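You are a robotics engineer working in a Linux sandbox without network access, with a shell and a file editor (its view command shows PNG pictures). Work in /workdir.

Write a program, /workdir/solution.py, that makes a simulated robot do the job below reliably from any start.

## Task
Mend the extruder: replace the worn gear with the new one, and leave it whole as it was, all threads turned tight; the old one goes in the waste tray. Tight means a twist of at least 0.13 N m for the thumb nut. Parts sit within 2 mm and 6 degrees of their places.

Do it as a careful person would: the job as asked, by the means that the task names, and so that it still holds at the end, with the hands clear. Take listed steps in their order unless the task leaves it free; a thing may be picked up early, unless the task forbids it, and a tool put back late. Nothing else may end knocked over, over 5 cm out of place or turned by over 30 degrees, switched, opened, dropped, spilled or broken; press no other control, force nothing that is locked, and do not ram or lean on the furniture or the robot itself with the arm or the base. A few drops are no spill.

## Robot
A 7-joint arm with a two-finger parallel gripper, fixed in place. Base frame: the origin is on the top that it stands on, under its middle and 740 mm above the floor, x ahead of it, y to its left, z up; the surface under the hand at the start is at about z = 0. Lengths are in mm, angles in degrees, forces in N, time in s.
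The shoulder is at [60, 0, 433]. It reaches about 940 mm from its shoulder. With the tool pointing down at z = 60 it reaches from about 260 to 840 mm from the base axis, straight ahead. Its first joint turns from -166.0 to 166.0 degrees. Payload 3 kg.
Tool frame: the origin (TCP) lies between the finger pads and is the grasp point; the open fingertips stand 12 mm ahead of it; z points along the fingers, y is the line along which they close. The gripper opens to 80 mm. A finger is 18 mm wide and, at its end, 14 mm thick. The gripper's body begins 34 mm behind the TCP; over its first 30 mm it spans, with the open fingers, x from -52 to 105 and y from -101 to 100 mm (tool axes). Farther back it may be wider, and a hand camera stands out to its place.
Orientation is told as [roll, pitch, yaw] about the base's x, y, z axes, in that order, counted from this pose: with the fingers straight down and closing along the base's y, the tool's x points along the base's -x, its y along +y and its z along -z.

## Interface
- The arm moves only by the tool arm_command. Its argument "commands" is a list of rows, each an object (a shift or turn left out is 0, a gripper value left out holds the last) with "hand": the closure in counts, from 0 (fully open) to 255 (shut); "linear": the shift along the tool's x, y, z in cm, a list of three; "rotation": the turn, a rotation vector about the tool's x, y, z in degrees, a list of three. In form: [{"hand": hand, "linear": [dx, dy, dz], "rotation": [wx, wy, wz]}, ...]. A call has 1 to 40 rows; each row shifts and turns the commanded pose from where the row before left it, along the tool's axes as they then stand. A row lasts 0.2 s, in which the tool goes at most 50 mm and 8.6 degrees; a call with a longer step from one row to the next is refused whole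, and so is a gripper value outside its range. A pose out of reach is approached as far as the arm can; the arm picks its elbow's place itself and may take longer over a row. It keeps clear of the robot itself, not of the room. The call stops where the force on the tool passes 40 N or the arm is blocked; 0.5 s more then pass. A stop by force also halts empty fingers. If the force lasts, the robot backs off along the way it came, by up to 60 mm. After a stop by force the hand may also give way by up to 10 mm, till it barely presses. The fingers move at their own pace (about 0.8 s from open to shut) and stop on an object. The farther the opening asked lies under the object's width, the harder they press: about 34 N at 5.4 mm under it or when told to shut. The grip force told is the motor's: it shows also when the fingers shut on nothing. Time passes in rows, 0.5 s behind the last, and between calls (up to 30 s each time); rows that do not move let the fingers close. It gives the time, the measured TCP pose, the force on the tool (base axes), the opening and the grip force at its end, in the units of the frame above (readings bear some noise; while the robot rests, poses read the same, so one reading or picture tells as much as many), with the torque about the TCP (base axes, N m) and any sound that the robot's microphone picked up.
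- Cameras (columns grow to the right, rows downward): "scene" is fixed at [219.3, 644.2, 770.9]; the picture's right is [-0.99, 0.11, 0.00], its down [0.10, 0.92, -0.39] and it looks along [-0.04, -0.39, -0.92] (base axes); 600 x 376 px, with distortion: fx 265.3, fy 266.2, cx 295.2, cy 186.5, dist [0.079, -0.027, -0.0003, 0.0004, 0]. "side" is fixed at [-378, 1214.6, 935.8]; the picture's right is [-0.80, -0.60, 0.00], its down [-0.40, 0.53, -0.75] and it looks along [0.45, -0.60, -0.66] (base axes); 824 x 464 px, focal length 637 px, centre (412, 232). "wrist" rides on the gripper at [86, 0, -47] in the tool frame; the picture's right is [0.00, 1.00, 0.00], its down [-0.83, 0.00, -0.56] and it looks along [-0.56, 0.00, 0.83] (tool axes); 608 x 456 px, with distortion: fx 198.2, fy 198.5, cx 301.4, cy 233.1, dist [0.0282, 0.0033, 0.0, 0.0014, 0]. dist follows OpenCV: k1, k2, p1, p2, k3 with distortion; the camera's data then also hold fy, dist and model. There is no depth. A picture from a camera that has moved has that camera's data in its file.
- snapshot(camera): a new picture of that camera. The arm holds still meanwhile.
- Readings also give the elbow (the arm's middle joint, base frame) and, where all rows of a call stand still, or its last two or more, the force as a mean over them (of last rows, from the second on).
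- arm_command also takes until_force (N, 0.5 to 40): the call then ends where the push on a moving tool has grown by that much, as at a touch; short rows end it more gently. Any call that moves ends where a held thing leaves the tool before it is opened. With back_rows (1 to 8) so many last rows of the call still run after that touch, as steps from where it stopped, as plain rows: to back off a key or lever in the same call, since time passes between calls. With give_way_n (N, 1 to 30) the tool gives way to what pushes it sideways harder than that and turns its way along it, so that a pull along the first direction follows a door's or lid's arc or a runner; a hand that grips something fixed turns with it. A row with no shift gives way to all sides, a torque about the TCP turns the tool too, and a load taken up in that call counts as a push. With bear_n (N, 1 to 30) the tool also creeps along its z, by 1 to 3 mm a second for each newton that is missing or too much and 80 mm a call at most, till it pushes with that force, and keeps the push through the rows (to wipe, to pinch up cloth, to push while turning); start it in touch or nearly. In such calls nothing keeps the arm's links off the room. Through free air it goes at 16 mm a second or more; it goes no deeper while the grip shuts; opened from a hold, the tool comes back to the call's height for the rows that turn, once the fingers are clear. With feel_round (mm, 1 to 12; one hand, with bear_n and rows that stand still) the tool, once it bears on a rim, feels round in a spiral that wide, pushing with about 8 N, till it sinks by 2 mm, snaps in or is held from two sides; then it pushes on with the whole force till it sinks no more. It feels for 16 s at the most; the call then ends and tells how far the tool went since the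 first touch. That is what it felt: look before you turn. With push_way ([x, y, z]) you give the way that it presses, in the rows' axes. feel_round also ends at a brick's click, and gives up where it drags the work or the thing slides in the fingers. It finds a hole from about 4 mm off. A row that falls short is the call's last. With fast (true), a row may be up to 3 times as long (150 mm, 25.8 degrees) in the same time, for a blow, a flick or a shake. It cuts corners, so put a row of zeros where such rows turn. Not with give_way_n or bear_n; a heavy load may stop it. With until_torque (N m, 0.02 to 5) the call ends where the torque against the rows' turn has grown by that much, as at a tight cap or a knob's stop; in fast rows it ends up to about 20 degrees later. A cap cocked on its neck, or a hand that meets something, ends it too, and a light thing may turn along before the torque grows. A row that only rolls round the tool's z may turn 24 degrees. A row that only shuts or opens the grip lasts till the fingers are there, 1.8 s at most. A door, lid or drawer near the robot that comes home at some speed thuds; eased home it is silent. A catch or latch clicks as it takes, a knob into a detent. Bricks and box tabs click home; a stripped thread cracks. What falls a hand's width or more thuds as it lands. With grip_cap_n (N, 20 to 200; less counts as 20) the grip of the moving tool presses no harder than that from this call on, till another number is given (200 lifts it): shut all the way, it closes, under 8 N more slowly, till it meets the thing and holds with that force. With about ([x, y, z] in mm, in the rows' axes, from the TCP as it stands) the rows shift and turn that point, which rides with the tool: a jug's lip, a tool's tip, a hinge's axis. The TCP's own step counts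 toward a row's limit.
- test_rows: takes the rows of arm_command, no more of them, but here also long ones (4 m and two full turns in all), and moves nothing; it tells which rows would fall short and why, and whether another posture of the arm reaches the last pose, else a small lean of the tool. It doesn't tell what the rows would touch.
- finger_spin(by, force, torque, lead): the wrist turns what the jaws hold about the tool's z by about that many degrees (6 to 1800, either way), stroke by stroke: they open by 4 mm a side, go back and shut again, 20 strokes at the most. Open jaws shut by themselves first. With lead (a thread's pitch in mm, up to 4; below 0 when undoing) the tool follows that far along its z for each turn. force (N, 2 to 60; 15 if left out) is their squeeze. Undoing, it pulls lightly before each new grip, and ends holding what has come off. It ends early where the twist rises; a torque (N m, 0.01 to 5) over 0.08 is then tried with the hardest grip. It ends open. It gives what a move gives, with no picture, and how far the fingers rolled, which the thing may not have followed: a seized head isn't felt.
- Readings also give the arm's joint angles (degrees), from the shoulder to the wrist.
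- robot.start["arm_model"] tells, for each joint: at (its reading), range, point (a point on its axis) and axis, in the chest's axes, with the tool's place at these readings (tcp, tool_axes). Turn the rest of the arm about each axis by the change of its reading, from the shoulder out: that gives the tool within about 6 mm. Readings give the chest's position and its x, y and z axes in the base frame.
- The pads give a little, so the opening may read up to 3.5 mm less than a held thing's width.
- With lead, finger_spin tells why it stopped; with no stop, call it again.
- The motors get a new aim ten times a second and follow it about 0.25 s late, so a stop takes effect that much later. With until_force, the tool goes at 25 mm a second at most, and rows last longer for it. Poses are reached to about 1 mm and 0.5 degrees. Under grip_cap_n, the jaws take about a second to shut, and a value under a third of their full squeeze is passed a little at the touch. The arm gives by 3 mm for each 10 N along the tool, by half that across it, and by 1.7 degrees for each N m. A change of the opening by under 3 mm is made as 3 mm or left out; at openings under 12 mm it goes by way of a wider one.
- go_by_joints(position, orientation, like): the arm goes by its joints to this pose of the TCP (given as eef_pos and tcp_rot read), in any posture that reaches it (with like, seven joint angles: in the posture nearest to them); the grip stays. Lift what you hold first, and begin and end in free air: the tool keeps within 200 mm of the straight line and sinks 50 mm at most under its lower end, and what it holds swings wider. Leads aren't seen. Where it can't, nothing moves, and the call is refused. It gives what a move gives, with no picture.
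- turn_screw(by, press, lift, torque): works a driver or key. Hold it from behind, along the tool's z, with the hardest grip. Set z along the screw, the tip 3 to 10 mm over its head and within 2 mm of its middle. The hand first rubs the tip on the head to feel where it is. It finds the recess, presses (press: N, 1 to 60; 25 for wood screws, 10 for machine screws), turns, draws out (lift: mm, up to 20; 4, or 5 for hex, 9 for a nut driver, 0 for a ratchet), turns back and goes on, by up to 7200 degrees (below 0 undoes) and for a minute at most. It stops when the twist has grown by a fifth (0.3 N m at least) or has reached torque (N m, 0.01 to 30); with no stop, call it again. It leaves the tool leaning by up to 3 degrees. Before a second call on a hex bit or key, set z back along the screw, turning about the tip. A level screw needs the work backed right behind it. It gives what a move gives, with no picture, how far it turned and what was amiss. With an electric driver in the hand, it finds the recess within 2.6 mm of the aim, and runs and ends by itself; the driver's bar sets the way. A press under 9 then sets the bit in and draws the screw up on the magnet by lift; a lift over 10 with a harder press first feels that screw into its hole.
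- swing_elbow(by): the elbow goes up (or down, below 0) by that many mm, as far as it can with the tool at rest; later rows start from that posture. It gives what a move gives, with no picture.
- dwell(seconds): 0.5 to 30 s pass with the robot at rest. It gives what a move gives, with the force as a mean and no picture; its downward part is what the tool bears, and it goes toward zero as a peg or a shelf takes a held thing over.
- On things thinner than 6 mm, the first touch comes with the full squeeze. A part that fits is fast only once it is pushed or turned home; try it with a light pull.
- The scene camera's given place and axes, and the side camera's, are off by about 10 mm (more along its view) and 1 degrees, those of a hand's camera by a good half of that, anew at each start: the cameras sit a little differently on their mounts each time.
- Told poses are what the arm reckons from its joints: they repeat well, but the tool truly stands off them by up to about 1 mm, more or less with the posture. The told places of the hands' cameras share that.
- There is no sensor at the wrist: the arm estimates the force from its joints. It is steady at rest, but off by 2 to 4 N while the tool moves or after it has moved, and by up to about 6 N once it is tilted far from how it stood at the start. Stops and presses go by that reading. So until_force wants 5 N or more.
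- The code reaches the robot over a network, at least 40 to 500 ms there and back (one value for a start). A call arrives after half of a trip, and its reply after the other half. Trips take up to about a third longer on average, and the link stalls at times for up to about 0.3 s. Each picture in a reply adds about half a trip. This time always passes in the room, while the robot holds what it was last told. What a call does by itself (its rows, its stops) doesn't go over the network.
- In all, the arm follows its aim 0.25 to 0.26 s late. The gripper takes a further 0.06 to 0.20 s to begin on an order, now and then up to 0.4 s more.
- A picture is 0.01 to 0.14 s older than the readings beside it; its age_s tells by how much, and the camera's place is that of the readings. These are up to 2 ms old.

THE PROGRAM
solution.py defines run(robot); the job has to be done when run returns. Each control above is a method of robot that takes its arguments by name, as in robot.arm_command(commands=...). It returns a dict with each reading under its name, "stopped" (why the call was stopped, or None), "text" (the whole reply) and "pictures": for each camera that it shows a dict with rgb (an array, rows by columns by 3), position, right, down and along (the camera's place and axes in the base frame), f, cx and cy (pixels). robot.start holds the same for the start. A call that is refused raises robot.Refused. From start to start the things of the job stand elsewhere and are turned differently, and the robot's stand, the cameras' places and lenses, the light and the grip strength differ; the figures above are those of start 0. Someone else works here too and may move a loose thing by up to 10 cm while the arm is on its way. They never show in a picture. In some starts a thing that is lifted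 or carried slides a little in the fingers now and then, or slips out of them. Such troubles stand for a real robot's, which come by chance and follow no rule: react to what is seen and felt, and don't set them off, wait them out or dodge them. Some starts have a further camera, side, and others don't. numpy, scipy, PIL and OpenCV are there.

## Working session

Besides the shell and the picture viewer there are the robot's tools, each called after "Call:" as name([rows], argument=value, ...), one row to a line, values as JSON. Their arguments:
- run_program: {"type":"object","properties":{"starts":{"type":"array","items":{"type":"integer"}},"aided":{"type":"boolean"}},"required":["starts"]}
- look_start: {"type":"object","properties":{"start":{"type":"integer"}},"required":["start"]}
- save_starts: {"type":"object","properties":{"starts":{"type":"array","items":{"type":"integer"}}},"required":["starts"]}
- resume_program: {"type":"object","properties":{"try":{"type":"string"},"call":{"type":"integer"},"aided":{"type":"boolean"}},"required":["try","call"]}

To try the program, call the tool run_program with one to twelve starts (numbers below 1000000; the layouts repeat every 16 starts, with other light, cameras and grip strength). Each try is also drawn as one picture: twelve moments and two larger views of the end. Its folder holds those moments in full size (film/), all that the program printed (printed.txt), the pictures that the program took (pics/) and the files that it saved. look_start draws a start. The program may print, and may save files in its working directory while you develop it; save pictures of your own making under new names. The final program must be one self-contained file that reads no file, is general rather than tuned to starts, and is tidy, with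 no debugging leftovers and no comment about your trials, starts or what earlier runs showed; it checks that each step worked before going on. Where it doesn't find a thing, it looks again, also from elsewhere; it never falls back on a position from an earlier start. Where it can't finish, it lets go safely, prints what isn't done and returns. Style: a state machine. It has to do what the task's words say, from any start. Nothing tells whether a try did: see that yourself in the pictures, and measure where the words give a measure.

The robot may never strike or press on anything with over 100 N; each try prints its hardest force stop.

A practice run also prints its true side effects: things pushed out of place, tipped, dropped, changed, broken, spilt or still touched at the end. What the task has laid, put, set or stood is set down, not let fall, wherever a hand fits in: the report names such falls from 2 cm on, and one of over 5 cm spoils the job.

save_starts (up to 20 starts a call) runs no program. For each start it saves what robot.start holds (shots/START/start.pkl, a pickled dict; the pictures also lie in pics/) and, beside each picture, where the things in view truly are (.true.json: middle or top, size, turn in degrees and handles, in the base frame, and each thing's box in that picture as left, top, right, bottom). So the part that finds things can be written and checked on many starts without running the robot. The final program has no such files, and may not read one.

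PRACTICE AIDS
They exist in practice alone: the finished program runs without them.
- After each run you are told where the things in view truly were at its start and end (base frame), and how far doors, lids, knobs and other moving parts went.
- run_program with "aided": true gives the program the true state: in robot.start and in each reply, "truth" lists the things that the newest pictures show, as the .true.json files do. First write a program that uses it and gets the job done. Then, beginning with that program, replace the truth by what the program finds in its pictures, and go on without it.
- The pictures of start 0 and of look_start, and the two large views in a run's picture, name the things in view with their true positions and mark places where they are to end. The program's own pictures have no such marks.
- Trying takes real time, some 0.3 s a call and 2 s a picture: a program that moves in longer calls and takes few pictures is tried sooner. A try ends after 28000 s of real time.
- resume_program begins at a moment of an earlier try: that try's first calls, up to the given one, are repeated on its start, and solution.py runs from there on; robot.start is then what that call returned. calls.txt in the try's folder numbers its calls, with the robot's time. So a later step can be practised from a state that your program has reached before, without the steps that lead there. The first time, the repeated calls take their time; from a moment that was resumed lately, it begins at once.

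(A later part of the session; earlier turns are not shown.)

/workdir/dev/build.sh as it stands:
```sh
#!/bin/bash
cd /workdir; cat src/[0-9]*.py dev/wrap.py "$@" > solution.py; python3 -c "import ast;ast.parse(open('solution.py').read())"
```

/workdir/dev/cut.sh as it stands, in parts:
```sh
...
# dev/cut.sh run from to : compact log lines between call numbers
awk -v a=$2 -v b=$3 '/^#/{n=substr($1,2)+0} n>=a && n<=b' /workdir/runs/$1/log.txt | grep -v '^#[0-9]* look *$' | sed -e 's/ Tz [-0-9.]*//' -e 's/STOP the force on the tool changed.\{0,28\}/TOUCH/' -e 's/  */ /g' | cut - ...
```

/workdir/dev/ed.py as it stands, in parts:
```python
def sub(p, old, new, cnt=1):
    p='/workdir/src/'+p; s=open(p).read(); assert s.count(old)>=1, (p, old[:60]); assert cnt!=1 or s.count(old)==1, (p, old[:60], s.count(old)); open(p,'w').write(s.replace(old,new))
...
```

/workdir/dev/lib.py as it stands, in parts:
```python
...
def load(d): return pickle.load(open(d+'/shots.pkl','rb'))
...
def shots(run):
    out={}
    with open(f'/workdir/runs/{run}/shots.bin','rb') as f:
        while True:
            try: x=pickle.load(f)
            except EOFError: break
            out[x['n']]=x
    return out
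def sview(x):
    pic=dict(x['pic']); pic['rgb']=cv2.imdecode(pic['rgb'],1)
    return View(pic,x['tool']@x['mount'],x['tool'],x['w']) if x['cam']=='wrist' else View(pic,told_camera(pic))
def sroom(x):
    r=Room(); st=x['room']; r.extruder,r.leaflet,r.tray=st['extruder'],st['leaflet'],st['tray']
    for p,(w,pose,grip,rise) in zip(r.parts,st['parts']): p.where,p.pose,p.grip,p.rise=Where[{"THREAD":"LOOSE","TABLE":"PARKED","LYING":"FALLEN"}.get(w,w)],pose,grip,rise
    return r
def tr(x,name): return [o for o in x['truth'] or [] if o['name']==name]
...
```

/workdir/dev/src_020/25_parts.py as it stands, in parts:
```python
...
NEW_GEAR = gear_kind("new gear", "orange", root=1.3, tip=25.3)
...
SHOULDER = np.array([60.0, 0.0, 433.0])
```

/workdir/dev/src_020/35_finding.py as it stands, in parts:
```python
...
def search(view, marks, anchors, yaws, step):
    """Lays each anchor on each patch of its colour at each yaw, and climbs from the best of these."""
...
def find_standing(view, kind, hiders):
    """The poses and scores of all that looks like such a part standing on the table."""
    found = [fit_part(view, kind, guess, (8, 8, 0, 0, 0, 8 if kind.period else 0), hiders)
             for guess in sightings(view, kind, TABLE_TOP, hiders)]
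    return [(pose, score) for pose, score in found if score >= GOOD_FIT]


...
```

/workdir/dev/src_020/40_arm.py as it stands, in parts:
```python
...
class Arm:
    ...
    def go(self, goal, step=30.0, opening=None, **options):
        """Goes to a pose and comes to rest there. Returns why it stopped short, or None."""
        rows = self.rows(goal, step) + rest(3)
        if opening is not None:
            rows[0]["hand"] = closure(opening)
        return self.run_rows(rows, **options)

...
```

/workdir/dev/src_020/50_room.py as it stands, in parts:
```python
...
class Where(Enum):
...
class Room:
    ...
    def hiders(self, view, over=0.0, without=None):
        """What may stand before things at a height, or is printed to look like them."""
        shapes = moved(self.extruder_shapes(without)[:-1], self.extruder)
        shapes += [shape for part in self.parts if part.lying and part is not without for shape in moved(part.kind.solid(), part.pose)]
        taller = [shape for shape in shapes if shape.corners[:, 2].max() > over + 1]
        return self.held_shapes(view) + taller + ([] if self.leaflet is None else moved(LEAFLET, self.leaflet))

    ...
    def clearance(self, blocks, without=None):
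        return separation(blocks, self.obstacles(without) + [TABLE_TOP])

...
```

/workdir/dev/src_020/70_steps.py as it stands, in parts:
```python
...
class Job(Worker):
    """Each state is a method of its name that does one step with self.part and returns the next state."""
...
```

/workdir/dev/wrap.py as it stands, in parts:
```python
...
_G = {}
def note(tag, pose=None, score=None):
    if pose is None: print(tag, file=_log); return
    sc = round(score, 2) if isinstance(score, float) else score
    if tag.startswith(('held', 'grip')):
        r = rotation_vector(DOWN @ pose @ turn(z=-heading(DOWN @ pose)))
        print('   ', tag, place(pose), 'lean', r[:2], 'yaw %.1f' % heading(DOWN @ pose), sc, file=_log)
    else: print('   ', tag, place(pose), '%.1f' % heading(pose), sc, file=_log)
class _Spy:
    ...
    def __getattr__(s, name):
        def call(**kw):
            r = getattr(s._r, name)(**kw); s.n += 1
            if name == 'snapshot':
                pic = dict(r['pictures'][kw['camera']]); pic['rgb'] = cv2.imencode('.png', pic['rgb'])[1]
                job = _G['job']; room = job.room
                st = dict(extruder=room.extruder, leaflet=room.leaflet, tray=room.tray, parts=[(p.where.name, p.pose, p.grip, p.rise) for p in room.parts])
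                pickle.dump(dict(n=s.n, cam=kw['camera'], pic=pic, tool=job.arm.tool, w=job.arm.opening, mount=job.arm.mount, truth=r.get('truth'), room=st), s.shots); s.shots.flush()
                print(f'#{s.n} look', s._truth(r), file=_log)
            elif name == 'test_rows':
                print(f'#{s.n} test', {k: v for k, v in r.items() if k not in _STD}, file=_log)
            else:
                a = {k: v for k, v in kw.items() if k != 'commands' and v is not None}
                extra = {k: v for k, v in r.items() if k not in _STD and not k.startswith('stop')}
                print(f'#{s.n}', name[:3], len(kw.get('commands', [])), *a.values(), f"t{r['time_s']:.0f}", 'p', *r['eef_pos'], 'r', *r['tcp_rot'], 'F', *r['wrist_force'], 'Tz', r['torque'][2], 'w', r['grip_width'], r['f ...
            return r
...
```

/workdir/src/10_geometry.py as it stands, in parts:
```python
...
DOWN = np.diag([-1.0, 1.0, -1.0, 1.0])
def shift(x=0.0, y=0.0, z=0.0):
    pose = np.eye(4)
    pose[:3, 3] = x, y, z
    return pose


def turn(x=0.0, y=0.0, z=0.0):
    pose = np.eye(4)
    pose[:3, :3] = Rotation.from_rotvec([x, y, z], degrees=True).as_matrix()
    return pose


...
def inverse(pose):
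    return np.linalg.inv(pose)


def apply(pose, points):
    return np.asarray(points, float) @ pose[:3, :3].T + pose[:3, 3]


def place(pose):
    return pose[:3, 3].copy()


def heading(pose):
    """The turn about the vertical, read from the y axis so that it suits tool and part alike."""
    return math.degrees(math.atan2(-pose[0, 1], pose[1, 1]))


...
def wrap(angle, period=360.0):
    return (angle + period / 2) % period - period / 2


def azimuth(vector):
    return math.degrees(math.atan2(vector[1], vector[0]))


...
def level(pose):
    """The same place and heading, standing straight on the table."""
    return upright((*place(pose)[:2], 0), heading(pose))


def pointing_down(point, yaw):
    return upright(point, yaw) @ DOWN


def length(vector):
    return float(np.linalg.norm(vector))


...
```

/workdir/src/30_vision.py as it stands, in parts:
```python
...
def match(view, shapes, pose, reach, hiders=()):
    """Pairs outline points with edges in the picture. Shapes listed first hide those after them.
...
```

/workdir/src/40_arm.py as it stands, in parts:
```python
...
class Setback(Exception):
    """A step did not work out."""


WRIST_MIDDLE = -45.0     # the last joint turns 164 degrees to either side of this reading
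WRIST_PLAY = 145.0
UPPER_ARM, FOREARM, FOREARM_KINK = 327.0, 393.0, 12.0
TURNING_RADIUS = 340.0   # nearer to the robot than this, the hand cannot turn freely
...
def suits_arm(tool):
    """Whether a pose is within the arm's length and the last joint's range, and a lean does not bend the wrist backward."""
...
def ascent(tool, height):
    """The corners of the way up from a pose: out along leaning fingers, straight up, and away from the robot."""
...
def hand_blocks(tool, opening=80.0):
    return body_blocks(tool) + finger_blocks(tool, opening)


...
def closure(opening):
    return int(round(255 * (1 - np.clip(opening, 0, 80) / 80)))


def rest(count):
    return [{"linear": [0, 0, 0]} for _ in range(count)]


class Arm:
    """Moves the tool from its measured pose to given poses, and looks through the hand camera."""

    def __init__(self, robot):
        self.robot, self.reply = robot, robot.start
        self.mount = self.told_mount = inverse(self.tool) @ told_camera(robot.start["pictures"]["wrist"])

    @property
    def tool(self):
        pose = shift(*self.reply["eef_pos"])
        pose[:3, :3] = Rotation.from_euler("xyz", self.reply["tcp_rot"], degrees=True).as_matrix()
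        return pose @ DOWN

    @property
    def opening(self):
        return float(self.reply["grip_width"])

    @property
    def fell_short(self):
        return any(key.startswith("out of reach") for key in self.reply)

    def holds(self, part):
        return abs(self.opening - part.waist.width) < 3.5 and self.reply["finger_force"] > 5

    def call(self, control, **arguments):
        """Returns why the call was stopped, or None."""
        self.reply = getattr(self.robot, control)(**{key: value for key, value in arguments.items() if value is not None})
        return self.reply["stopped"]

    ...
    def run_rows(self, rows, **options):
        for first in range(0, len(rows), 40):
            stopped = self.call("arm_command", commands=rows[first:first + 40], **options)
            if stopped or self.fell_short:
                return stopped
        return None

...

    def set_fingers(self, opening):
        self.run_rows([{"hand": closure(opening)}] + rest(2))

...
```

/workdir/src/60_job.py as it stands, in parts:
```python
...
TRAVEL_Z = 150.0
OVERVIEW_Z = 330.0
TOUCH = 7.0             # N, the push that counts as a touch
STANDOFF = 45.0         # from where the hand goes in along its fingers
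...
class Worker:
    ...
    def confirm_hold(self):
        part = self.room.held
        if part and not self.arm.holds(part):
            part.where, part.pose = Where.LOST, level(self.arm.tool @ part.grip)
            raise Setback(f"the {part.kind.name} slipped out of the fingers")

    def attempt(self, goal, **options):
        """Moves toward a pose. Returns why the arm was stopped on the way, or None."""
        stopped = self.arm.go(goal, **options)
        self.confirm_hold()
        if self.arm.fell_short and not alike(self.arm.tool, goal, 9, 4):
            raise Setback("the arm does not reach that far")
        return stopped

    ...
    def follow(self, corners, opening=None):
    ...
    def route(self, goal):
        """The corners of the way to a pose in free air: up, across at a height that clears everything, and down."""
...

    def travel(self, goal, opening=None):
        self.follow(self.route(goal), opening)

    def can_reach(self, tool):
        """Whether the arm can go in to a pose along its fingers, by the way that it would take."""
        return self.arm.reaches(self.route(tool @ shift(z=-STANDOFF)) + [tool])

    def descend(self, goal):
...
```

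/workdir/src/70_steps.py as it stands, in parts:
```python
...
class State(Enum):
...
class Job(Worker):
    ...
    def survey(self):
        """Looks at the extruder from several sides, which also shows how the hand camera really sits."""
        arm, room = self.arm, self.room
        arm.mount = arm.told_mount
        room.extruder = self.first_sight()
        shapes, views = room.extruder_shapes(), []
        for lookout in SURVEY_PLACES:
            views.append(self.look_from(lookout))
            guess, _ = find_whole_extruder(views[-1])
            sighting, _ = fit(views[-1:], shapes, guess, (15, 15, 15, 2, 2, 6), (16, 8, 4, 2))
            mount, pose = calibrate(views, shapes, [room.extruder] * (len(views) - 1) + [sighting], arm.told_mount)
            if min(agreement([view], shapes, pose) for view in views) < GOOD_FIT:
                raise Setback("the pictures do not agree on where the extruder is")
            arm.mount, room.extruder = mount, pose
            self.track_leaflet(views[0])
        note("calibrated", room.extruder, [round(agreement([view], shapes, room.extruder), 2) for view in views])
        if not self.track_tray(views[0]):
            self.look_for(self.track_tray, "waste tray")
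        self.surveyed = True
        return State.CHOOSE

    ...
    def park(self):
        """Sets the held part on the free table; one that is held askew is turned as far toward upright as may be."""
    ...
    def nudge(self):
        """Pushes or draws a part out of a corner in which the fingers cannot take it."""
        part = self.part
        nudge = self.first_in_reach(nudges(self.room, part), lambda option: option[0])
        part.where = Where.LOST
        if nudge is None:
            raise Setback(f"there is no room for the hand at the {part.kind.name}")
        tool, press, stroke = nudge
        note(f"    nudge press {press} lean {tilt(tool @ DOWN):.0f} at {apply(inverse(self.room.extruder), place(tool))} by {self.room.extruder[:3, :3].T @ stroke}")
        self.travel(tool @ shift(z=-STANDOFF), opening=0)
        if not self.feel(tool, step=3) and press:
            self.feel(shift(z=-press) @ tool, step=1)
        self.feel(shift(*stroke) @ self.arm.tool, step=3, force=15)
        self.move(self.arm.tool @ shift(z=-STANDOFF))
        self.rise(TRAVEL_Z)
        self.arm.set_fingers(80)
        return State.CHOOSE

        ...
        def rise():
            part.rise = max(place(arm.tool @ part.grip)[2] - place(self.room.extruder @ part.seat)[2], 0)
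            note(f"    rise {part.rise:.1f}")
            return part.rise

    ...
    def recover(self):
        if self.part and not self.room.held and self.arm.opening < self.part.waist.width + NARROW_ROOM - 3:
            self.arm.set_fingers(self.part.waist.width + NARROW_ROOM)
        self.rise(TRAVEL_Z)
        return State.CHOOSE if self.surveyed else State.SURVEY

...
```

```bash
cd /workdir; cat > dev/flip.py <<'E'

# ---- dev only: let one part fall again and again, and fetch it back
def run(robot):
    job = _G['job'] = Job(_Spy(robot)); arm, room = job.arm, job.room
    rng = np.random.default_rng(int(abs(robot.start['pictures']['scene']['position'][0]) * 100) + SEED)
    named = dict(knob=room.knob, new=room.new, nut=room.nuts[0], nut2=room.nuts[1], cover=room.cover, worn=room.worn)
    plan = [[named[name], list(modes)] for name, modes in PLAN]
    real_choose = job.choose
    def due():
        return room.new if room.new.where is Where.LOST and not job.visits[State.PICK_UP, room.new] else plan[0][0] if plan else None
    job.due_part = due
    def drop(part, mode):
        opening = closure(part.waist.width + 10)
        while True:
            if mode == 't':
                spot = room.extruder @ shift(rng.uniform(-100, 100), rng.uniform(-170, -130))
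                tool = pointing_down((*place(spot)[:2], rng.uniform(100, 150)), job.work_yaw + rng.choice([0, -45, -90, 180, 45, 90])) @ turn(y=rng.uniform(45, 62))
            else:
                spot = room.extruder @ shift(rng.uniform(-80, 80), rng.uniform(-55, -5))
                tool = pointing_down((*place(spot)[:2], 150), job.work_yaw)
            if suits_arm(tool) and room.clearance(hand_blocks(tool)) > 10 and job.can_reach(tool): break
        job.travel(tool)
        arm.run_rows([{"hand": opening}] + rest(5)); arm.set_fingers(0)
        note(f'DROP {part.kind.name} {mode} at {apply(inverse(room.extruder), place(arm.tool))}')
        part.where, part.pose = Where.LOST, level(arm.tool @ part.grip)
        job.visits = Counter({(State.PICK_UP, room.new): 1}); job.setbacks.clear()
        return State.RECOVER
    def choose():
        if not plan: return State.END
        part, modes = plan[0]
        if room.held is part and not part.regrip:
            job.part = part
            if not modes:
                plan.pop(0); note('DROP -- done'); return State.PARK
            mode = modes.pop(0)
            return State.LINE_UP if mode == 'f' else drop(part, mode)
        if part.where is Where.TRAY: plan.pop(0); return State.CHOOSE
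        return real_choose()
    job.choose = choose
    def give_up():
        note('DROP -- GIVE_UP'); job.recover()
        if room.held: job.park()
        part = plan.pop(0)[0]; job.visits = Counter({(State.PICK_UP, room.new): 1}); job.setbacks.clear()
        return State.CHOOSE
    job.give_up = give_up
    real_examine = job.examine
    def examine(part, rough):
        real_examine(part, rough)
        for o in arm.reply.get('truth') or []:
            if o['name'] == part.kind.name and length(np.array(o['centre'][:2]) - place(rough)[:2]) < 50:
                note(f"      true tilt {o.get('tilt')} local {apply(inverse(room.extruder), o['centre'])} -> {part.where.name}")
    job.examine = examine
    try: job.run()
    except Exception:
        traceback.print_exc(file=_log); print(traceback.format_exc()[-600:])
def print(*a, _p=print, **k):
    if k or 'Traceback' in str(a): _p(*a, **k)
SEED = 0
PLAN = [('knob', 'tftpf'), ('new', 'ttp'), ('nut', 'tpp')]
E
cat > dev/st.sh <<'E'
#!/bin/bash
# the recovery story of a run
python3 - "$@" <<'P'
import re,sys
for run in sys.argv[1:]:
    print('---',run); n=0; out=[]; est=''
    for l in open(f'/workdir/runs/{run}/log.txt'):
        m=re.match(r'#(\d+)',l)
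        if m: n=m[1]
        I=lambda s:','.join(str(round(float(v))) for v in s.split())
        if l.startswith('DROP'): out.append('\n'+f'#{n} '+re.sub(r' at .*','',l.strip())+':')
        elif l.startswith('!!') and 'slipped' not in l or 'Error' in l: out.append(f'!!#{n} {l.strip()[3:60]};')
        elif 'slipped' in l: out.append('slip;')
        elif m:=re.search(r'examined .* tilt (\d+) local \[(.*?)\].* (\S+)$',l): out.append(f'#{n} seen {m[1]}° ({I(m[2])}) {m[3]}' if float(m[3]) else f'#{n} seen nothing;'); est=m
        elif m:=re.search(r'true tilt (\d+) local \[(.*?)\] -> (\w)',l):
            d=max(abs(float(a)-float(b)) for a,b in zip(m[2].split(),est[2].split()))
            out.append((f'[TRUE {m[1]}° ({I(m[2])})]' if d>2.5 or abs(int(m[1])-int(est[1]))>8 else '')+m[3]+';')
        elif m:=re.search(r'stance lean ([1-9]\d*) part (\d+)',l): out.append(f'set {m[1]}/{m[2]};')
        elif m:=re.search(r'nudge press (\d+) lean (\d+)',l): out.append(f'NUDGE {m[1]}/{m[2]};')
        elif 'leant' in l: out.append('LEANT;')
        elif 'on axis feed knob' in l and prev.startswith('    track') and push: out.append('refit '+l.split()[-2][:4]+';')
        if l.startswith('=='): push='PUSH_HOME' in l
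        prev=l
    print(*out)
P
E
bash dev/build.sh dev/flip.py
```

```text
(no output)
```

Call:
run_program(starts=[1,4], aided=true)

```text
start 1: the program did not end by itself; ended at 13519 s after 73475 calls; force stops 0; side effects: ex knob is still touched; picture: runs/022_start1/film.png
truly, at the start (base frame, mm): new gear middle [306.0, 122.0, 11.0], turned 108.0 degrees; gear cover middle [501.0, 170.0, 91.0], turned -135.0 degrees; thumb nut middle [548.0, 217.0, 102.0], turned -135.0 degrees; thumb nut middle [455.0, 124.0, 102.0], turned -135.0 degrees; feed knob middle [490.0, 159.0, 105.0], turned -135.0 degrees; worn gear middle [514.0, 183.0, 75.0], turned -128.0 degrees; scrap top [699.0, 326.0, 4.0], turned -135.0 degrees; geared extruder middle [498.0, 174.0, 53.0], turned -135.0 degrees
truly, at the end (base frame, mm): new gear middle [306.0, 122.0, 11.0], turned 108.0 degrees; gear cover middle [501.0, 170.0, 91.0], turned -135.0 degrees; thumb nut middle [548.0, 217.0, 102.0], turned -135.0 degrees; thumb nut middle [455.0, 124.0, 102.0], turned -135.0 degrees; feed knob middle [478.0, 161.0, 143.0], turned 50.0 degrees; worn gear middle [514.0, 183.0, 75.0], turned -128.0 degrees; scrap top [699.0, 326.0, 4.0], turned -135.0 degrees; geared extruder middle [498.0, 174.0, 53.0], turned -135.0 degrees; leaflet middle [611.0, -65.0, 133.0], turned -138.0 degrees; waste tray middle [699.0, 326.0, 13.0], turned -135.0 degrees

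start 4: the program ran to its end; ended at 1373 s after 879 calls; force stops 0; side effects: none; picture: runs/022_start4/film.png
truly, at the start (base frame, mm): new gear middle [327.0, 309.0, 11.0], turned -64.0 degrees; gear cover middle [284.0, 525.0, 91.0], turned -90.0 degrees; thumb nut middle [284.0, 591.0, 102.0], turned -90.0 degrees; thumb nut middle [284.0, 459.0, 102.0], turned -90.0 degrees; feed knob middle [284.0, 509.0, 105.0], turned -90.0 degrees; worn gear middle [284.0, 543.0, 75.0], turned -82.0 degrees; scrap top [314.0, 775.0, 4.0], turned -90.0 degrees; geared extruder middle [279.0, 525.0, 53.0], turned -90.0 degrees; leaflet middle [505.0, 408.0, 133.0], turned -89.0 degrees
truly, at the end (base frame, mm): new gear middle [89.0, 458.0, 11.0], turned -148.0 degrees; gear cover middle [281.0, 522.0, 91.0], turned -91.0 degrees; thumb nut middle [282.0, 588.0, 102.0], turned -91.0 degrees; thumb nut middle [279.0, 456.0, 102.0], turned -91.0 degrees; feed knob middle [87.0, 526.0, 9.0], turned -62.0 degrees; worn gear middle [281.0, 541.0, 75.0], turned -84.0 degrees; scrap top [314.0, 775.0, 4.0], turned -90.0 degrees; geared extruder middle [276.0, 522.0, 53.0], turned -91.0 degrees; leaflet middle [505.0, 408.0, 133.0], turned -89.0 degrees; waste tray middle [314.0, 775.0, 13.0], turned -90.0 degrees
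```

```bash
cd /workdir; bash dev/st.sh $(ls runs | tail -2)
```

```text
--- 022_start1
#42 seen 0° (173,-104,11) 0.91 P; 
#56 DROP feed knob t: #78 seen 0° (95,-128,8) 0.99 P; !!#88 the arm does not reach that far;
--- 022_start4
#35 seen 0° (216,43,11) 0.91 P; 
#48 DROP feed knob t: #70 seen 0° (5,-140,8) 1.0 P; refit 0.17; 
#102 DROP feed knob t: #124 seen 180° (-89,-205,8) 0.99 F; !!#131 the fingers did not close on the feed knob; #153 seen 180° (-135,-162,8) 0.99 F; set 48/108; #191 seen 90° (-6,-184,13) 0.99 F; set 49/38; #229 seen 0° (-11,-195,8) 1.0 P; 
#242 DROP feed knob p: #263 seen 180° (-125,-138,8) 0.99 F; set 48/108; #301 seen 90° (-8,-195,13) 1.0 F; set 48/39; #339 seen 0° (-10,-191,8) 1.0 P; refit 0.19; 
#366 DROP -- done: 
#389 DROP new gear t: #411 seen 150° (115,-70,15) 0.86 F; slip; #436 seen 66° (68,-46,35) 0.85 F; NUDGE 10/14; #465 seen 180° (64,-91,11) 0.91 F; set 34/95; #507 seen 90° (-95,-189,26) 0.94 F; set 47/13; #545 seen 0° (-99,-192,11) 0.91 P; 
#559 DROP new gear t: #581 seen 0° (181,-161,11) 0.93 P; 
#594 DROP new gear p: #615 seen 180° (69,-191,11) 0.92 F; !!#618 the arm does not reach that far; !!#698 there is no room for the hand at the new gear; #703 seen nothing; [TRUE 180° (69,-191,11)]L; !!#712 the new gear was not found; #717 seen nothing; [TRUE 180° (69,-191,11)]L; !!#726 the new gear was not found; #731 seen nothing; [TRUE 180° (69,-191,11)]L; !!#740 the new gear was not found; #745 seen nothing; [TRUE 180° (69,-191,11)]L; !!#754 the new gear was not found; #762 seen 90° (82,-194,26) 0.95 [TRUE 180° (69,-191,11)]F; !!#842 there is no room for the hand at the new gear; !!#843 the arm does not reach that far; #849 seen nothing; [TRUE 180° (69,-191,11)]L; !!#858 the new gear was not found; #863 seen nothing; [TRUE 180° (69,-191,11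)]L; !!#872 the new gear was not found; 
#872 DROP -- GIVE_UP: !!#873 the arm does not reach that far; !!#874 the arm does not reach that far; !!#875 the arm does not reach that far; !!#877 the arm does not reach that far; !!#878 the arm does not reach that far; !!#879 the arm does not reach that far; 
#879 DROP -- GIVE_UP:
```

```bash
cd /workdir; python3 - <<'E'
p='dev/wrap.py'; s=open(p).read()
s=s.replace("            r = getattr(s._r, name)(**kw); s.n += 1\n","            if s.n > 1100: raise RuntimeError('dev call cap')\n            r = getattr(s._r, name)(**kw); s.n += 1\n")
open(p,'w').write(s)
p='dev/flip.py'; s=open(p).read()
s=s.replace("        while True:\n","        for _ in range(200):\n")
open(p,'w').write(s)
E
f() { head -c 3000000 runs/$1/log.txt | awk -v a=$2 -v b=$3 '/^#/{n=substr($1,2)+0} n>=a && n<=b' | grep -v -e '^#[0-9]* look *$' -e '^==' -e "every row" | sed -e 's/ F [-0-9. ]* Tz [-0-9.]*//' -e 's/STOP the force on the tool changed.\{0,28\}/TOUCH/' -e 's/  */ /g' -e "s/'out of reach, approached as far as the arm can'//" -e 's/(1 is at the shoulder)//' | cut -c1-210; }; f 022_start1 79 94; echo; f 022_start4 600 621
```

```text
#80 arm 5 t154 p 343.8 193.4 150.6 r 0.1 -0.1 -145.7 w 79.8 0.0 J -28 -148 -24 
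#81 arm 14 t158 p 344.3 194.7 149.5 r -0.2 -0.1 -60.8 w 46.8 0.1 J -25 -151 -23 
#82 arm 7 15 t163 p 343.0 195.0 58.3 r 0.2 0.3 -60.8 w 46.8 0.2 J -10 -145 -12 
 spot feed knob [343.93 194.34 0. ] 122.7 1.0
#84 arm 11 10 t166 p 344.4 194.7 19.0 r 0.1 0.2 -61.3 w 46.8 0.1 J -6 -144 -9 
#85 arm 5 10 t167 p 344.2 193.9 14.2 r -0.3 -0.1 -61.3 w 46.8 0.1 J -7 -144 -9 
#86 arm 3 t169 p 344.2 194.0 14.2 r -0.3 -0.1 -60.8 w 25.0 38.4 J -7 -144 -9 
 grip feed knob [ 0.46 0. 14.2 ] lean [0.3 0.1] yaw 179.8 1
#87 arm 8 t171 p 343.8 194.2 150.1 r -0.3 -0.1 -60.8 w 25.0 38.0 J -29 -146 -24 knob[(344,194,145,-90,0)]
#88 arm 35 t178 p 477.8 161.6 148.9 r -0.9 -0.2 65.1 w 25.0 38.2 J -17 -161 -32 {: 'row 30 (row 30: joint 6, 7 at its end ; short by 4.0 mm and 4.0 degrees)'} knob[(478,161,143,36,1)]
!! the arm does not reach that far
#89 test {'would fall short': 'row 3, 9, 10, 11, 12 (row 3: joint 5, 6 at its end ; short by 7.0 mm and 14.0 degrees; another posture of the arm reaches the last pose)'}
#90 test {'would fall short': 'row 3, 4, 9, 10, 11, 12, 13 (row 3: joint 5, 6 at its end ; short by 14.0 mm and 23.0 degrees; another posture of the arm reaches the last pose)'}
#91 test {'would fall short': 'row 3, 9, 10, 11, 12 (row 3: joint 5, 6 at its end ; short by 8.0 mm and 19.0 degrees; another posture of the arm reaches the last pose)'}
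#92 test {'would fall short': 'row 3, 4, 5, 6, 7 (row 3: joint 6, 7 at its end ; short by 87.0 mm and 29.0 degrees; another posture of the arm reaches the last pose)'}
#93 test {'would fall short': 'row 3, 4, 5, 6, 7 (row 3: joint 6, 7 at its end ; short by 100.0 mm and 29.0 degrees; another posture of the arm reaches the last pose)'}
#94 test {'would fall short': 'row 3, 8, 9, 10, 11, 12, 13, 14 (row 3: joint 5, 6 at its end ; short by 11.0 mm and 19.0 degrees; another posture of the arm reaches the last pose)'}

#602 arm 5 t1276 p 90.1 457.7 149.7 r 0.0 0.2 -3.9 w 79.9 0.1 J -23 28 18 
#603 arm 15 t1279 p 89.8 457.9 149.4 r -0.4 0.1 86.2 w 79.9 0.1 J -7 7 16 
#604 arm 5 15 t1283 p 90.6 458.2 90.8 r -0.1 -0.3 86.1 w 79.9 0.1 J -3 9 8 
#607 arm 5 t1285 p 91.4 458.5 150.4 r 0.3 -0.1 86.2 w 79.9 0.1 J -5 7 16 
#608 arm 15 t1288 p 90.2 457.7 150.0 r -0.2 0.3 176.4 w 79.9 0.1 J 11 -14 16 
#609 arm 5 15 t1292 p 90.5 457.6 90.7 r 0.1 -0.2 175.9 w 79.9 0.0 J 5 -16 9 
#612 arm 5 t1294 p 90.5 457.2 149.7 r 0.1 -0.2 175.9 w 79.9 0.0 J 11 -13 16 
#613 arm 15 t1298 p 90.3 457.9 149.8 r 0.2 0.0 -93.6 w 79.9 0.1 J 27 -32 19 
#614 arm 5 15 t1301 p 90.6 457.3 90.8 r 0.2 0.0 -93.6 w 79.9 0.0 J 16 -41 13 
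 examined new gear tilt 180 local [ 68.53 -190.56 11.1 ] [ 89.19 458.02 10.7 ] -54.2 0.92
 true tilt 180 local [ 68.55 -190.75 11.4 ] -> FALLEN
#617 arm 5 t1305 p 91.0 456.8 149.8 r -0.2 -0.2 -94.1 w 79.9 0.1 J 28 -32 19 
#618 arm 40 t1313 p 62.2 461.2 150.2 r 0.4 -25.3 11.0 w 70.9 0.0 J -23 163 -32 {: 'row 36 (row 36: joint 5, 6 at its end ; short by 2.0 mm and 6.0 degrees)'} 
!! the arm does not reach that far
#619 test {'would fall short': 'row 3, 4, 5, 6, 7, 8, 9 (row 3: joint 5, 6 at its end ; short by 12.0 mm and 34.0 degrees; another posture of the arm reaches the last pose)'}
#620 test {'would fall short': 'row 3, 4, 5, 6, 7, 8, 9 (row 3: joint 5, 6 at its end ; short by 11.0 mm and 34.0 degrees; another posture of the arm reaches the last pose)'}
#621 test {'would fall short': 'row 3, 4, 5, 6, 7, 8 (row 3: joint 5, 6 at its end ; short by 14.0 mm and 40.0 degrees; another posture of the arm reaches the last pose)'}
```

```bash
cd /workdir; head -c 200000 runs/022_start1/log.txt | awk '/^#[0-9]+ arm/{n=substr($1,2)+0; if(n>20&&n<81){for(i=1;i<=NF;i++){if($i=="p")p=i; if($i=="J")j=i}; printf "%d r%d z%d yaw%d pit%d J%d,%d,%d | ", n, sqrt(($(p+1)-60)^2+$(p+2)^2), $(p+3), $(p+7),$(p+6), $(j+1),$(j+2),$(j+3)}}'; echo; cat > /tmp/exp.py <<'E'
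def run(robot):
    job = _G['job'] = Job(_Spy(robot)); arm = job.arm
    def show(tag): print(tag, np.round(arm.reply['joint angles']), arm.reply['eef_pos'], arm.reply['tcp_rot'], arm.reply['elbow'], arm.reply['time_s'], arm.reply['text'][:0], {k: v for k, v in arm.reply.items() if k not in _STD})
    show('start')
    for k in range(2):
        try: arm.call('swing_elbow', by=200); show('swing')
        except robot.Refused as e: print('refused', e)
    j = arm.reply['joint angles']
    try:
        arm.call('go_by_joints', position=[344, 194, 250], orientation=[0, 0, 60], like=[35, 0, 0, 130, 0, 20, -25]); show('joints')
    except robot.Refused as e: print('refused', e)
    arm.go(pointing_down((344, 194, 150), -70)); show('turned')
    arm.call('swing_elbow', by=200); show('swing')
    arm.go(pointing_down((344, 194, 150), 20)); show('turned')
    arm.go(pointing_down((344, 194, 150), 110)); show('turned')
    arm.call('swing_elbow', by=200); show('swing')
E
bash dev/build.sh /tmp/exp.py
```

```text
23 r293 z124 yaw-61 pit0 J0,-2,-4 | 24 r340 z150 yaw-61 pit0 J2,-1,5 | 25 r340 z150 yaw28 pit0 J15,-25,6 | 26 r294 z125 yaw28 pit0 J-8,-46,-2 | 27 r293 z105 yaw28 pit0 J-16,-46,-8 | 30 r294 z124 yaw28 pit0 J-7,-47,-3 | 31 r339 z149 yaw28 pit0 J21,-30,7 | 32 r340 z149 yaw118 pit0 J35,-48,10 | 33 r294 z125 yaw118 pit0 J17,-75,4 | 34 r294 z105 yaw118 pit0 J13,-87,5 | 37 r294 z124 yaw118 pit0 J16,-74,5 | 38 r339 z150 yaw118 pit0 J34,-45,10 | 39 r340 z150 yaw-152 pit0 J47,-60,15 | 40 r294 z125 yaw-151 pit0 J35,-82,11 | 41 r294 z105 yaw-151 pit0 J32,-92,13 | 43 r294 z124 yaw-151 pit0 J35,-82,11 | 44 r339 z150 yaw-151 pit0 J46,-58,14 | 45 r458 z150 yaw44 pit0 J19,-23,18 | 47 r458 z113 yaw44 pit0 J14,-28,13 | 48 r458 z110 yaw45 pit0 J13,-28,13 | 49 r458 z110 yaw45 pit0 J13,-28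,13 | 50 r458 z126 yaw45 pit0 J16,-26,15 | 51 r458 z150 yaw45 pit0 J19,-23,18 | 53 r362 z149 yaw89 pit59 J23,-41,83 | 54 r361 z133 yaw89 pit60 J22,-42,83 | 55 r361 z133 yaw89 pit60 J22,-42,83 | 56 r361 z133 yaw89 pit60 J22,-42,83 | 57 r361 z133 yaw89 pit60 J22,-42,83 | 58 r361 z149 yaw89 pit60 J23,-41,84 | 61 r343 z151 yaw-55 pit0 J-12,-164,-22 | 62 r344 z87 yaw-55 pit0 J-10,-156,-15 | 65 r344 z149 yaw-55 pit0 J-26,-149,-23 | 66 r344 z149 yaw34 pit0 J-14,-164,-22 | 67 r344 z108 yaw34 pit0 J-10,-162,-17 | 70 r343 z149 yaw34 pit0 J-13,-164,-22 | 71 r344 z149 yaw124 pit0 J-49,-123,-29 | 72 r343 z88 yaw124 pit0 J-34,-110,-21 | 75 r343 z149 yaw124 pit0 J-49,-123,-30 | 76 r344 z149 yaw-145 pit0 J-26,-148,-23 | 77 r343 z108 yaw-145 pit0 J-20,-144,-18 | 80 r343 z150 yaw-145 pit0 J-28,-148,-24 | 
```

Call:
resume_program(try="022_start1", call=81, aided=true)

```text
start 1: the program crashed; ended at 158 s after 0 calls; force stops 0; side effects: none; picture: runs/023_start1/film.png
truly, at the start (base frame, mm): new gear middle [306.0, 122.0, 11.0], turned 108.0 degrees; gear cover middle [501.0, 170.0, 91.0], turned -135.0 degrees; thumb nut middle [548.0, 217.0, 102.0], turned -135.0 degrees; thumb nut middle [455.0, 124.0, 102.0], turned -135.0 degrees; feed knob middle [490.0, 159.0, 105.0], turned -135.0 degrees; worn gear middle [514.0, 183.0, 75.0], turned -128.0 degrees; scrap top [699.0, 326.0, 4.0], turned -135.0 degrees; geared extruder middle [498.0, 174.0, 53.0], turned -135.0 degrees
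truly, at the end (base frame, mm): new gear middle [306.0, 122.0, 11.0], turned 108.0 degrees; gear cover middle [501.0, 170.0, 91.0], turned -135.0 degrees; thumb nut middle [548.0, 217.0, 102.0], turned -135.0 degrees; thumb nut middle [455.0, 124.0, 102.0], turned -135.0 degrees; feed knob middle [344.0, 194.0, 9.0], turned -90.0 degrees; worn gear middle [514.0, 183.0, 75.0], turned -128.0 degrees; scrap top [699.0, 326.0, 4.0], turned -135.0 degrees; geared extruder middle [498.0, 174.0, 53.0], turned -135.0 degrees; leaflet middle [611.0, -65.0, 133.0], turned -138.0 degrees; waste tray middle [699.0, 326.0, 13.0], turned -135.0 degrees
Traceback (most recent call last):
  File "solution.py", line 1916, in run
    job = _G['job'] = Job(_Spy(robot)); arm = job.arm
                      ~~~^^^^^^^^^^^^^
  File "solution.py", line 1470, in __init__
    super().__init__(robot)
    ~~~~~~~~~~~~~~~~^^^^^^^
  File "solution.py", line 1208, in __init__
    self.arm, self.room = Arm(robot), Room()
                          ~~~^^^^^^^
  File "solution.py", line 876, in __init__
    self.mount = self.told_mount = inverse(self.tool) @ told_camera(robot.start["pictures"]["wrist"])
                                                                    ~~~~~~~~~~~~~~~~~~~~~~~^^^^^^^^^
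KeyError: 'wrist'
```

```bash
cd /workdir; sed -i "s/^    job = _G\['job'\] = Job(_Spy(robot)); arm = job.arm/    robot.start['pictures'] = robot.snapshot(camera='wrist')['pictures']\n&/" /tmp/exp.py; bash dev/build.sh /tmp/exp.py
```

```text
(no output)
```

Call:
resume_program(try="022_start1", call=81, aided=true)

```text
start 1: the program ran to its end; ended at 179 s after 9 calls; force stops 0; side effects: none; picture: runs/024_start1/film.png
truly, at the start (base frame, mm): new gear middle [306.0, 122.0, 11.0], turned 108.0 degrees; gear cover middle [501.0, 170.0, 91.0], turned -135.0 degrees; thumb nut middle [548.0, 217.0, 102.0], turned -135.0 degrees; thumb nut middle [455.0, 124.0, 102.0], turned -135.0 degrees; feed knob middle [490.0, 159.0, 105.0], turned -135.0 degrees; worn gear middle [514.0, 183.0, 75.0], turned -128.0 degrees; scrap top [699.0, 326.0, 4.0], turned -135.0 degrees; geared extruder middle [498.0, 174.0, 53.0], turned -135.0 degrees
truly, at the end (base frame, mm): new gear middle [306.0, 122.0, 11.0], turned 108.0 degrees; gear cover middle [501.0, 170.0, 91.0], turned -135.0 degrees; thumb nut middle [548.0, 217.0, 102.0], turned -135.0 degrees; thumb nut middle [455.0, 124.0, 102.0], turned -135.0 degrees; feed knob middle [344.0, 194.0, 9.0], turned -90.0 degrees; worn gear middle [514.0, 183.0, 75.0], turned -128.0 degrees; scrap top [699.0, 326.0, 4.0], turned -135.0 degrees; geared extruder middle [498.0, 174.0, 53.0], turned -135.0 degrees; leaflet middle [611.0, -65.0, 133.0], turned -138.0 degrees; waste tray middle [699.0, 326.0, 13.0], turned -135.0 degrees
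start [  53.   27.  -25.  134. -151.  -24. -116.] [344.4, 194.8, 149.1] [-0.2, -0.1, -60.8] [216.0, 148.0, 678.9] 157.7  {'arm_model': {'at': [32.94, -13.7, 1.78, 145.5, 0.56, 48.17, 34.29], 'range': [[-164.0, 164.0], [-99.0, 99.0], [-164.0, 164.0], [6.0, 174.0], [-164.0, 164.0], [-33.0, 179.0], [-209.0, 119.0]], 'point': [[60.0, 0.0, 0.0], [60.0, 0.0, 0.0], [-2.8, -40.7, 307.0], [63.0, 5.0, 326.6], [344.5, 197.9, 132.1], [344.5, 197.9, 132.1], [417.3, 247.5, 25.2]], 'axis': [[0.0, 0.0, 1.0], [-0.5437, 0.8393, 0.0], [-0.1988, -0.1288, 0.9716], [-0.5687, 0.8225, -0.0074], [0.6159, 0.4199, -0.6666], [-0.5634, 0.8262, 0.0], [0.0004, 0.0003, -1.0]], 'slides': [False, False, False, False, False, False, False], 'tcp': [417.3, 247.6, -74.8], 'tool_axes': [[-1.0, -0.0001, -0.0004], [-0.0001, 1.0, 0.0003], [0.0004, 0.0003, -1.0]]}}
swing [  53.   27.  -25.  134. -151.  -24. -116.] [344.4, 194.8, 149.1] [-0.1, -0.1, -60.8] [216.0, 148.0, 678.9] 158.9  {'out of reach, approached as far as the arm can': 'row 1'}
swing [  53.   27.  -25.  134. -151.  -24. -116.] [344.4, 194.8, 149.1] [-0.2, -0.1, -60.8] [216.0, 148.0, 678.9] 159.9  {'out of reach, approached as far as the arm can': 'row 1'}
joints [  4. -16.  35. 166.  19.  29. -39.] [344.1, 194.2, 249.8] [0.2, 0.0, 59.9] [35.0, 46.1, 755.0] 164.7  {}
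turned [ 15.  10.  13. 164. -22.   7. 120.] [344.3, 193.6, 149.5] [0.0, -0.2, -69.8] [185.9, 54.1, 728.9] 169.4  {}
swing [ 15.  10.  13. 164. -22.   7. 120.] [344.3, 193.6, 149.5] [0.0, -0.2, -69.7] [185.9, 54.1, 728.9] 170.4  {'out of reach, approached as far as the arm can': 'row 1'}
turned [ -1.  12.  26. 162. -38.   8.  42.] [344.7, 193.8, 149.7] [0.0, -0.2, 19.7] [199.1, 32.9, 726.9] 174.0  {}
turned [-21.  16.  42. 160. -55.  13. -36.] [343.9, 194.1, 149.3] [0.0, -0.1, 110.1] [217.9, -0.9, 719.2] 177.7  {}
swing [-10.  14.  33. 161. -45.  10. -43.] [343.0, 194.4, 149.6] [0.0, -0.1, 110.1] [206.9, 21.1, 724.0] 178.9  {'out of reach, approached as far as the arm can': 'row 1'}
```

```bash
cd /workdir/dev; python3 - <<'E'
from ed import *
sub('40_arm.py','''    """A step did not work out."""
''','''    """A step did not work out."""


class OutOfReach(Setback):
    """The arm fell short of a pose."""
''')
sub('40_arm.py','''    def holds(self, part):''','''    @property
    def wound_up(self):
        """Turning the hand close to the robot can turn the forearm over, which leaves the wrist little room."""
        return abs(self.reply["joint angles"][4]) > 100

    def holds(self, part):''')
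sub('40_arm.py','''    def set_fingers(self''','''    def go_afresh(self, goal):
        """Goes to a pose by the joints, ending with the elbow up and the forearm straight."""
        bearing = azimuth(place(goal) - SHOULDER)
        last_joint = WRIST_MIDDLE + wrap(bearing - heading(goal) - WRIST_MIDDLE)
        angles = Rotation.from_matrix((goal @ DOWN)[:3, :3]).as_euler("xyz", degrees=True)
        return self.call("go_by_joints", position=place(goal).tolist(), orientation=angles.tolist(),
                         like=[bearing, 0, 0, 140, 0, 40, last_joint])

    def set_fingers(self''')
sub('60_job.py','raise Setback("the arm does not reach that far")','raise OutOfReach("the arm does not reach that far")')
sub('60_job.py','OVERVIEW_Z = 330.0\n','UNWIND_Z = 280.0\nOVERVIEW_Z = 330.0\n')
sub('60_job.py','''    def travel(self, goal, opening=None):
        self.follow(self.route(goal), opening)
''','''    def unwind(self, *onward):
        """Straightens a forearm that is wound up, high over the table, and goes on by the joints to over other poses."""
        if not self.arm.wound_up:
            return
        for corner in ascent(self.arm.tool, TRAVEL_Z):
            self.arm.go(corner)
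        here = place(self.arm.tool)
        for pose in (pointing_down(here, azimuth(here - SHOULDER) - WRIST_MIDDLE), *onward):
            stopped = self.arm.go_afresh(ascent(pose, UNWIND_Z)[-1])
            self.confirm_hold()
            if stopped:
                raise Setback(f"the arm was stopped: {stopped}")

    def travel(self, goal, opening=None):
        self.unwind(goal)
        try:
            self.follow(self.route(goal), opening)
        except OutOfReach:
            self.unwind(goal)
            self.follow(self.route(goal), opening)
''')
sub('60_job.py','''by the way that it would take."""
''','''by the way that it would take."""
        self.unwind()
''')
sub('70_steps.py','''        self.rise(TRAVEL_Z)
        return State.CHOOSE if self.surveyed''','''        self.unwind()
        self.rise(TRAVEL_Z)
        return State.CHOOSE if self.surveyed''')
sub('70_steps.py','''        self.surveyed = True
''','''        if any(self.spot(room.new, view) for view in views):
            room.new.where = Where.PARKED
        self.surveyed = True
''')
E
cat > t38.py <<'E'
from lib import *
import os
for run in ['018_start16','018_start17','018_start18','018_start19','018_start21','020_start0','020_start3','020_start6','020_start9','021_start1','021_start2','021_start5','022_start4']:
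    with open(f'/workdir/runs/{run}/shots.bin','rb') as f: X=[pickle.load(f) for _ in range(7)]
    r=sroom(X[6]); r.new.where=Where.LOST; row=[]
    t=[o['centre'] for x in X for o in tr(x,'new gear')]
    for x in X[:6]:
        x['mount']=X[6]['mount']; v=sview(x); f=find_standing(v,NEW_GEAR,r.hiders(v))
        row.append(' '.join(f"{place(p)[:2].round()}{s:.2f}" for p,s in f) or '-')
    print(run,t[:1],*row,sep=' | ')
E
python3 t38.py | sed 's/  */ /g'
```

```text
018_start16 | [] | [221. 251.]0.73 | [221. 251.]0.82 | [221. 252.]0.85 | [221. 251.]0.76 | - | -
018_start17 | [] | [307. 123.]0.77 | [306. 123.]0.86 | [306. 123.]0.92 | [307. 123.]0.76 | [307. 123.]0.88 | -
018_start18 | [] | [ -2. 391.]0.62 | - | - | [ -7. 386.]0.60 | [ -1. 390.]0.81 | [ -2. 390.]0.88
018_start19 | [] | [139. 349.]0.69 | [139. 349.]0.79 | [138. 350.]0.83 | [138. 350.]0.77 | [138. 349.]0.79 | -
018_start21 | [] | [286. 88.]0.77 | [286. 89.]0.84 | [286. 89.]0.87 | [286. 89.]0.78 | - | -
020_start0 | [[220.0, 251.0, 11.0]] | [222. 251.]0.76 | [222. 251.]0.84 | [221. 251.]0.89 | [221. 251.]0.86 | - | -
020_start3 | [[138.0, 349.0, 11.0]] | [139. 348.]0.71 | [139. 348.]0.80 | [138. 349.]0.83 | [138. 348.]0.76 | [139. 348.]0.69 | -
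020_start6 | [[241.0, 253.0, 11.0]] | [242. 253.]0.76 | [242. 253.]0.85 | [241. 253.]0.90 | [241. 253.]0.80 | - | -
020_start9 | [[184.0, 316.0, 11.0]] | [184. 315.]0.74 | [184. 315.]0.82 | [184. 315.]0.86 | [183. 316.]0.78 | [184. 315.]0.73 | -
021_start1 | [[306.0, 122.0, 11.0]] | [306. 122.]0.78 | [306. 123.]0.86 | [306. 123.]0.92 | [307. 123.]0.80 | [306. 122.]0.87 | -
021_start2 | [[-1.0, 390.0, 11.0]] | [ -0. 390.]0.79 | - | - | - | [ 0. 390.]0.73 | [ -0. 390.]0.81
021_start5 | [[285.0, 88.0, 11.0]] | [286. 88.]0.75 | [286. 88.]0.83 | [286. 88.]0.86 | [285. 88.]0.77 | - | -
022_start4 | [[327.0, 309.0, 11.0]] | [328. 309.]0.71 | [328. 309.]0.79 | [327. 309.]0.82 | [327. 310.]0.81 | - | -
```

```bash
cd /workdir; sed -i "s/^PLAN = .*/PLAN = [('knob', 'tfp'), ('new', 'tp'), ('nut', 'tpp')]/" dev/flip.py; sed -i "s/        elif 'leant' in l/        elif re.match(r'#\\\\d+ go_', l): out.append('unwind;')\n&/" dev/st.sh; bash dev/build.sh dev/flip.py
```

```text
(no output)
```

Call:
run_program(starts=[1,5], aided=true)

```text
start 1: the program ran to its end; ended at 2374 s after 1034 calls; force stops 0; side effects: none; picture: runs/025_start1/film.png
truly, at the start (base frame, mm): new gear middle [306.0, 122.0, 11.0], turned 108.0 degrees; gear cover middle [501.0, 170.0, 91.0], turned -135.0 degrees; thumb nut middle [548.0, 217.0, 102.0], turned -135.0 degrees; thumb nut middle [455.0, 124.0, 102.0], turned -135.0 degrees; feed knob middle [490.0, 159.0, 105.0], turned -135.0 degrees; worn gear middle [514.0, 183.0, 75.0], turned -128.0 degrees; scrap top [699.0, 326.0, 4.0], turned -135.0 degrees; geared extruder middle [498.0, 174.0, 53.0], turned -135.0 degrees
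truly, at the end (base frame, mm): new gear middle [434.0, 379.0, 11.0], turned -45.0 degrees; gear cover middle [500.0, 170.0, 91.0], turned -135.0 degrees; thumb nut middle [547.0, 216.0, 102.0], turned -135.0 degrees; thumb nut middle [486.0, 215.0, 69.0], turned 41.0 degrees; feed knob middle [357.0, 309.0, 9.0], turned 120.0 degrees; worn gear middle [513.0, 182.0, 75.0], turned -128.0 degrees; scrap top [699.0, 326.0, 4.0], turned -135.0 degrees; waste tray middle [699.0, 326.0, 13.0], turned -135.0 degrees; geared extruder middle [496.0, 173.0, 53.0], turned -135.0 degrees; leaflet middle [611.0, -65.0, 133.0], turned -138.0 degrees

start 5: the program ran to its end; ended at 2392 s after 1068 calls; force stops 1, the hardest at 40 N; side effects: ex nut1 on the floor; picture: runs/025_start5/film.png
truly, at the start (base frame, mm): new gear middle [285.0, 88.0, 11.0], turned 94.0 degrees; gear cover middle [466.0, 206.0, 91.0], turned -135.0 degrees; thumb nut middle [513.0, 252.0, 102.0], turned -135.0 degrees; thumb nut middle [419.0, 159.0, 102.0], turned -135.0 degrees; feed knob middle [455.0, 194.0, 105.0], turned -135.0 degrees; worn gear middle [479.0, 219.0, 75.0], turned -128.0 degrees; scrap top [664.0, 361.0, 4.0], turned -135.0 degrees; geared extruder middle [462.0, 209.0, 53.0], turned -135.0 degrees; leaflet middle [704.0, 62.0, 133.0], turned -136.0 degrees; waste tray middle [664.0, 361.0, 13.0], turned -135.0 degrees
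truly, at the end (base frame, mm): new gear middle [400.0, 414.0, 11.0], turned -30.0 degrees; gear cover middle [464.0, 205.0, 91.0], turned -135.0 degrees; thumb nut middle [511.0, 251.0, 102.0], turned -135.0 degrees; thumb nut middle [-411.0, -571.0, -729.0], turned 44.0 degrees; feed knob middle [321.0, 343.0, 9.0], turned 137.0 degrees; worn gear middle [477.0, 218.0, 75.0], turned -128.0 degrees; scrap top [664.0, 361.0, 4.0], turned -135.0 degrees; geared extruder middle [461.0, 208.0, 53.0], turned -135.0 degrees; waste tray middle [664.0, 361.0, 13.0], turned -135.0 degrees; leaflet middle [704.0, 62.0, 133.0], turned -136.0 degrees
```

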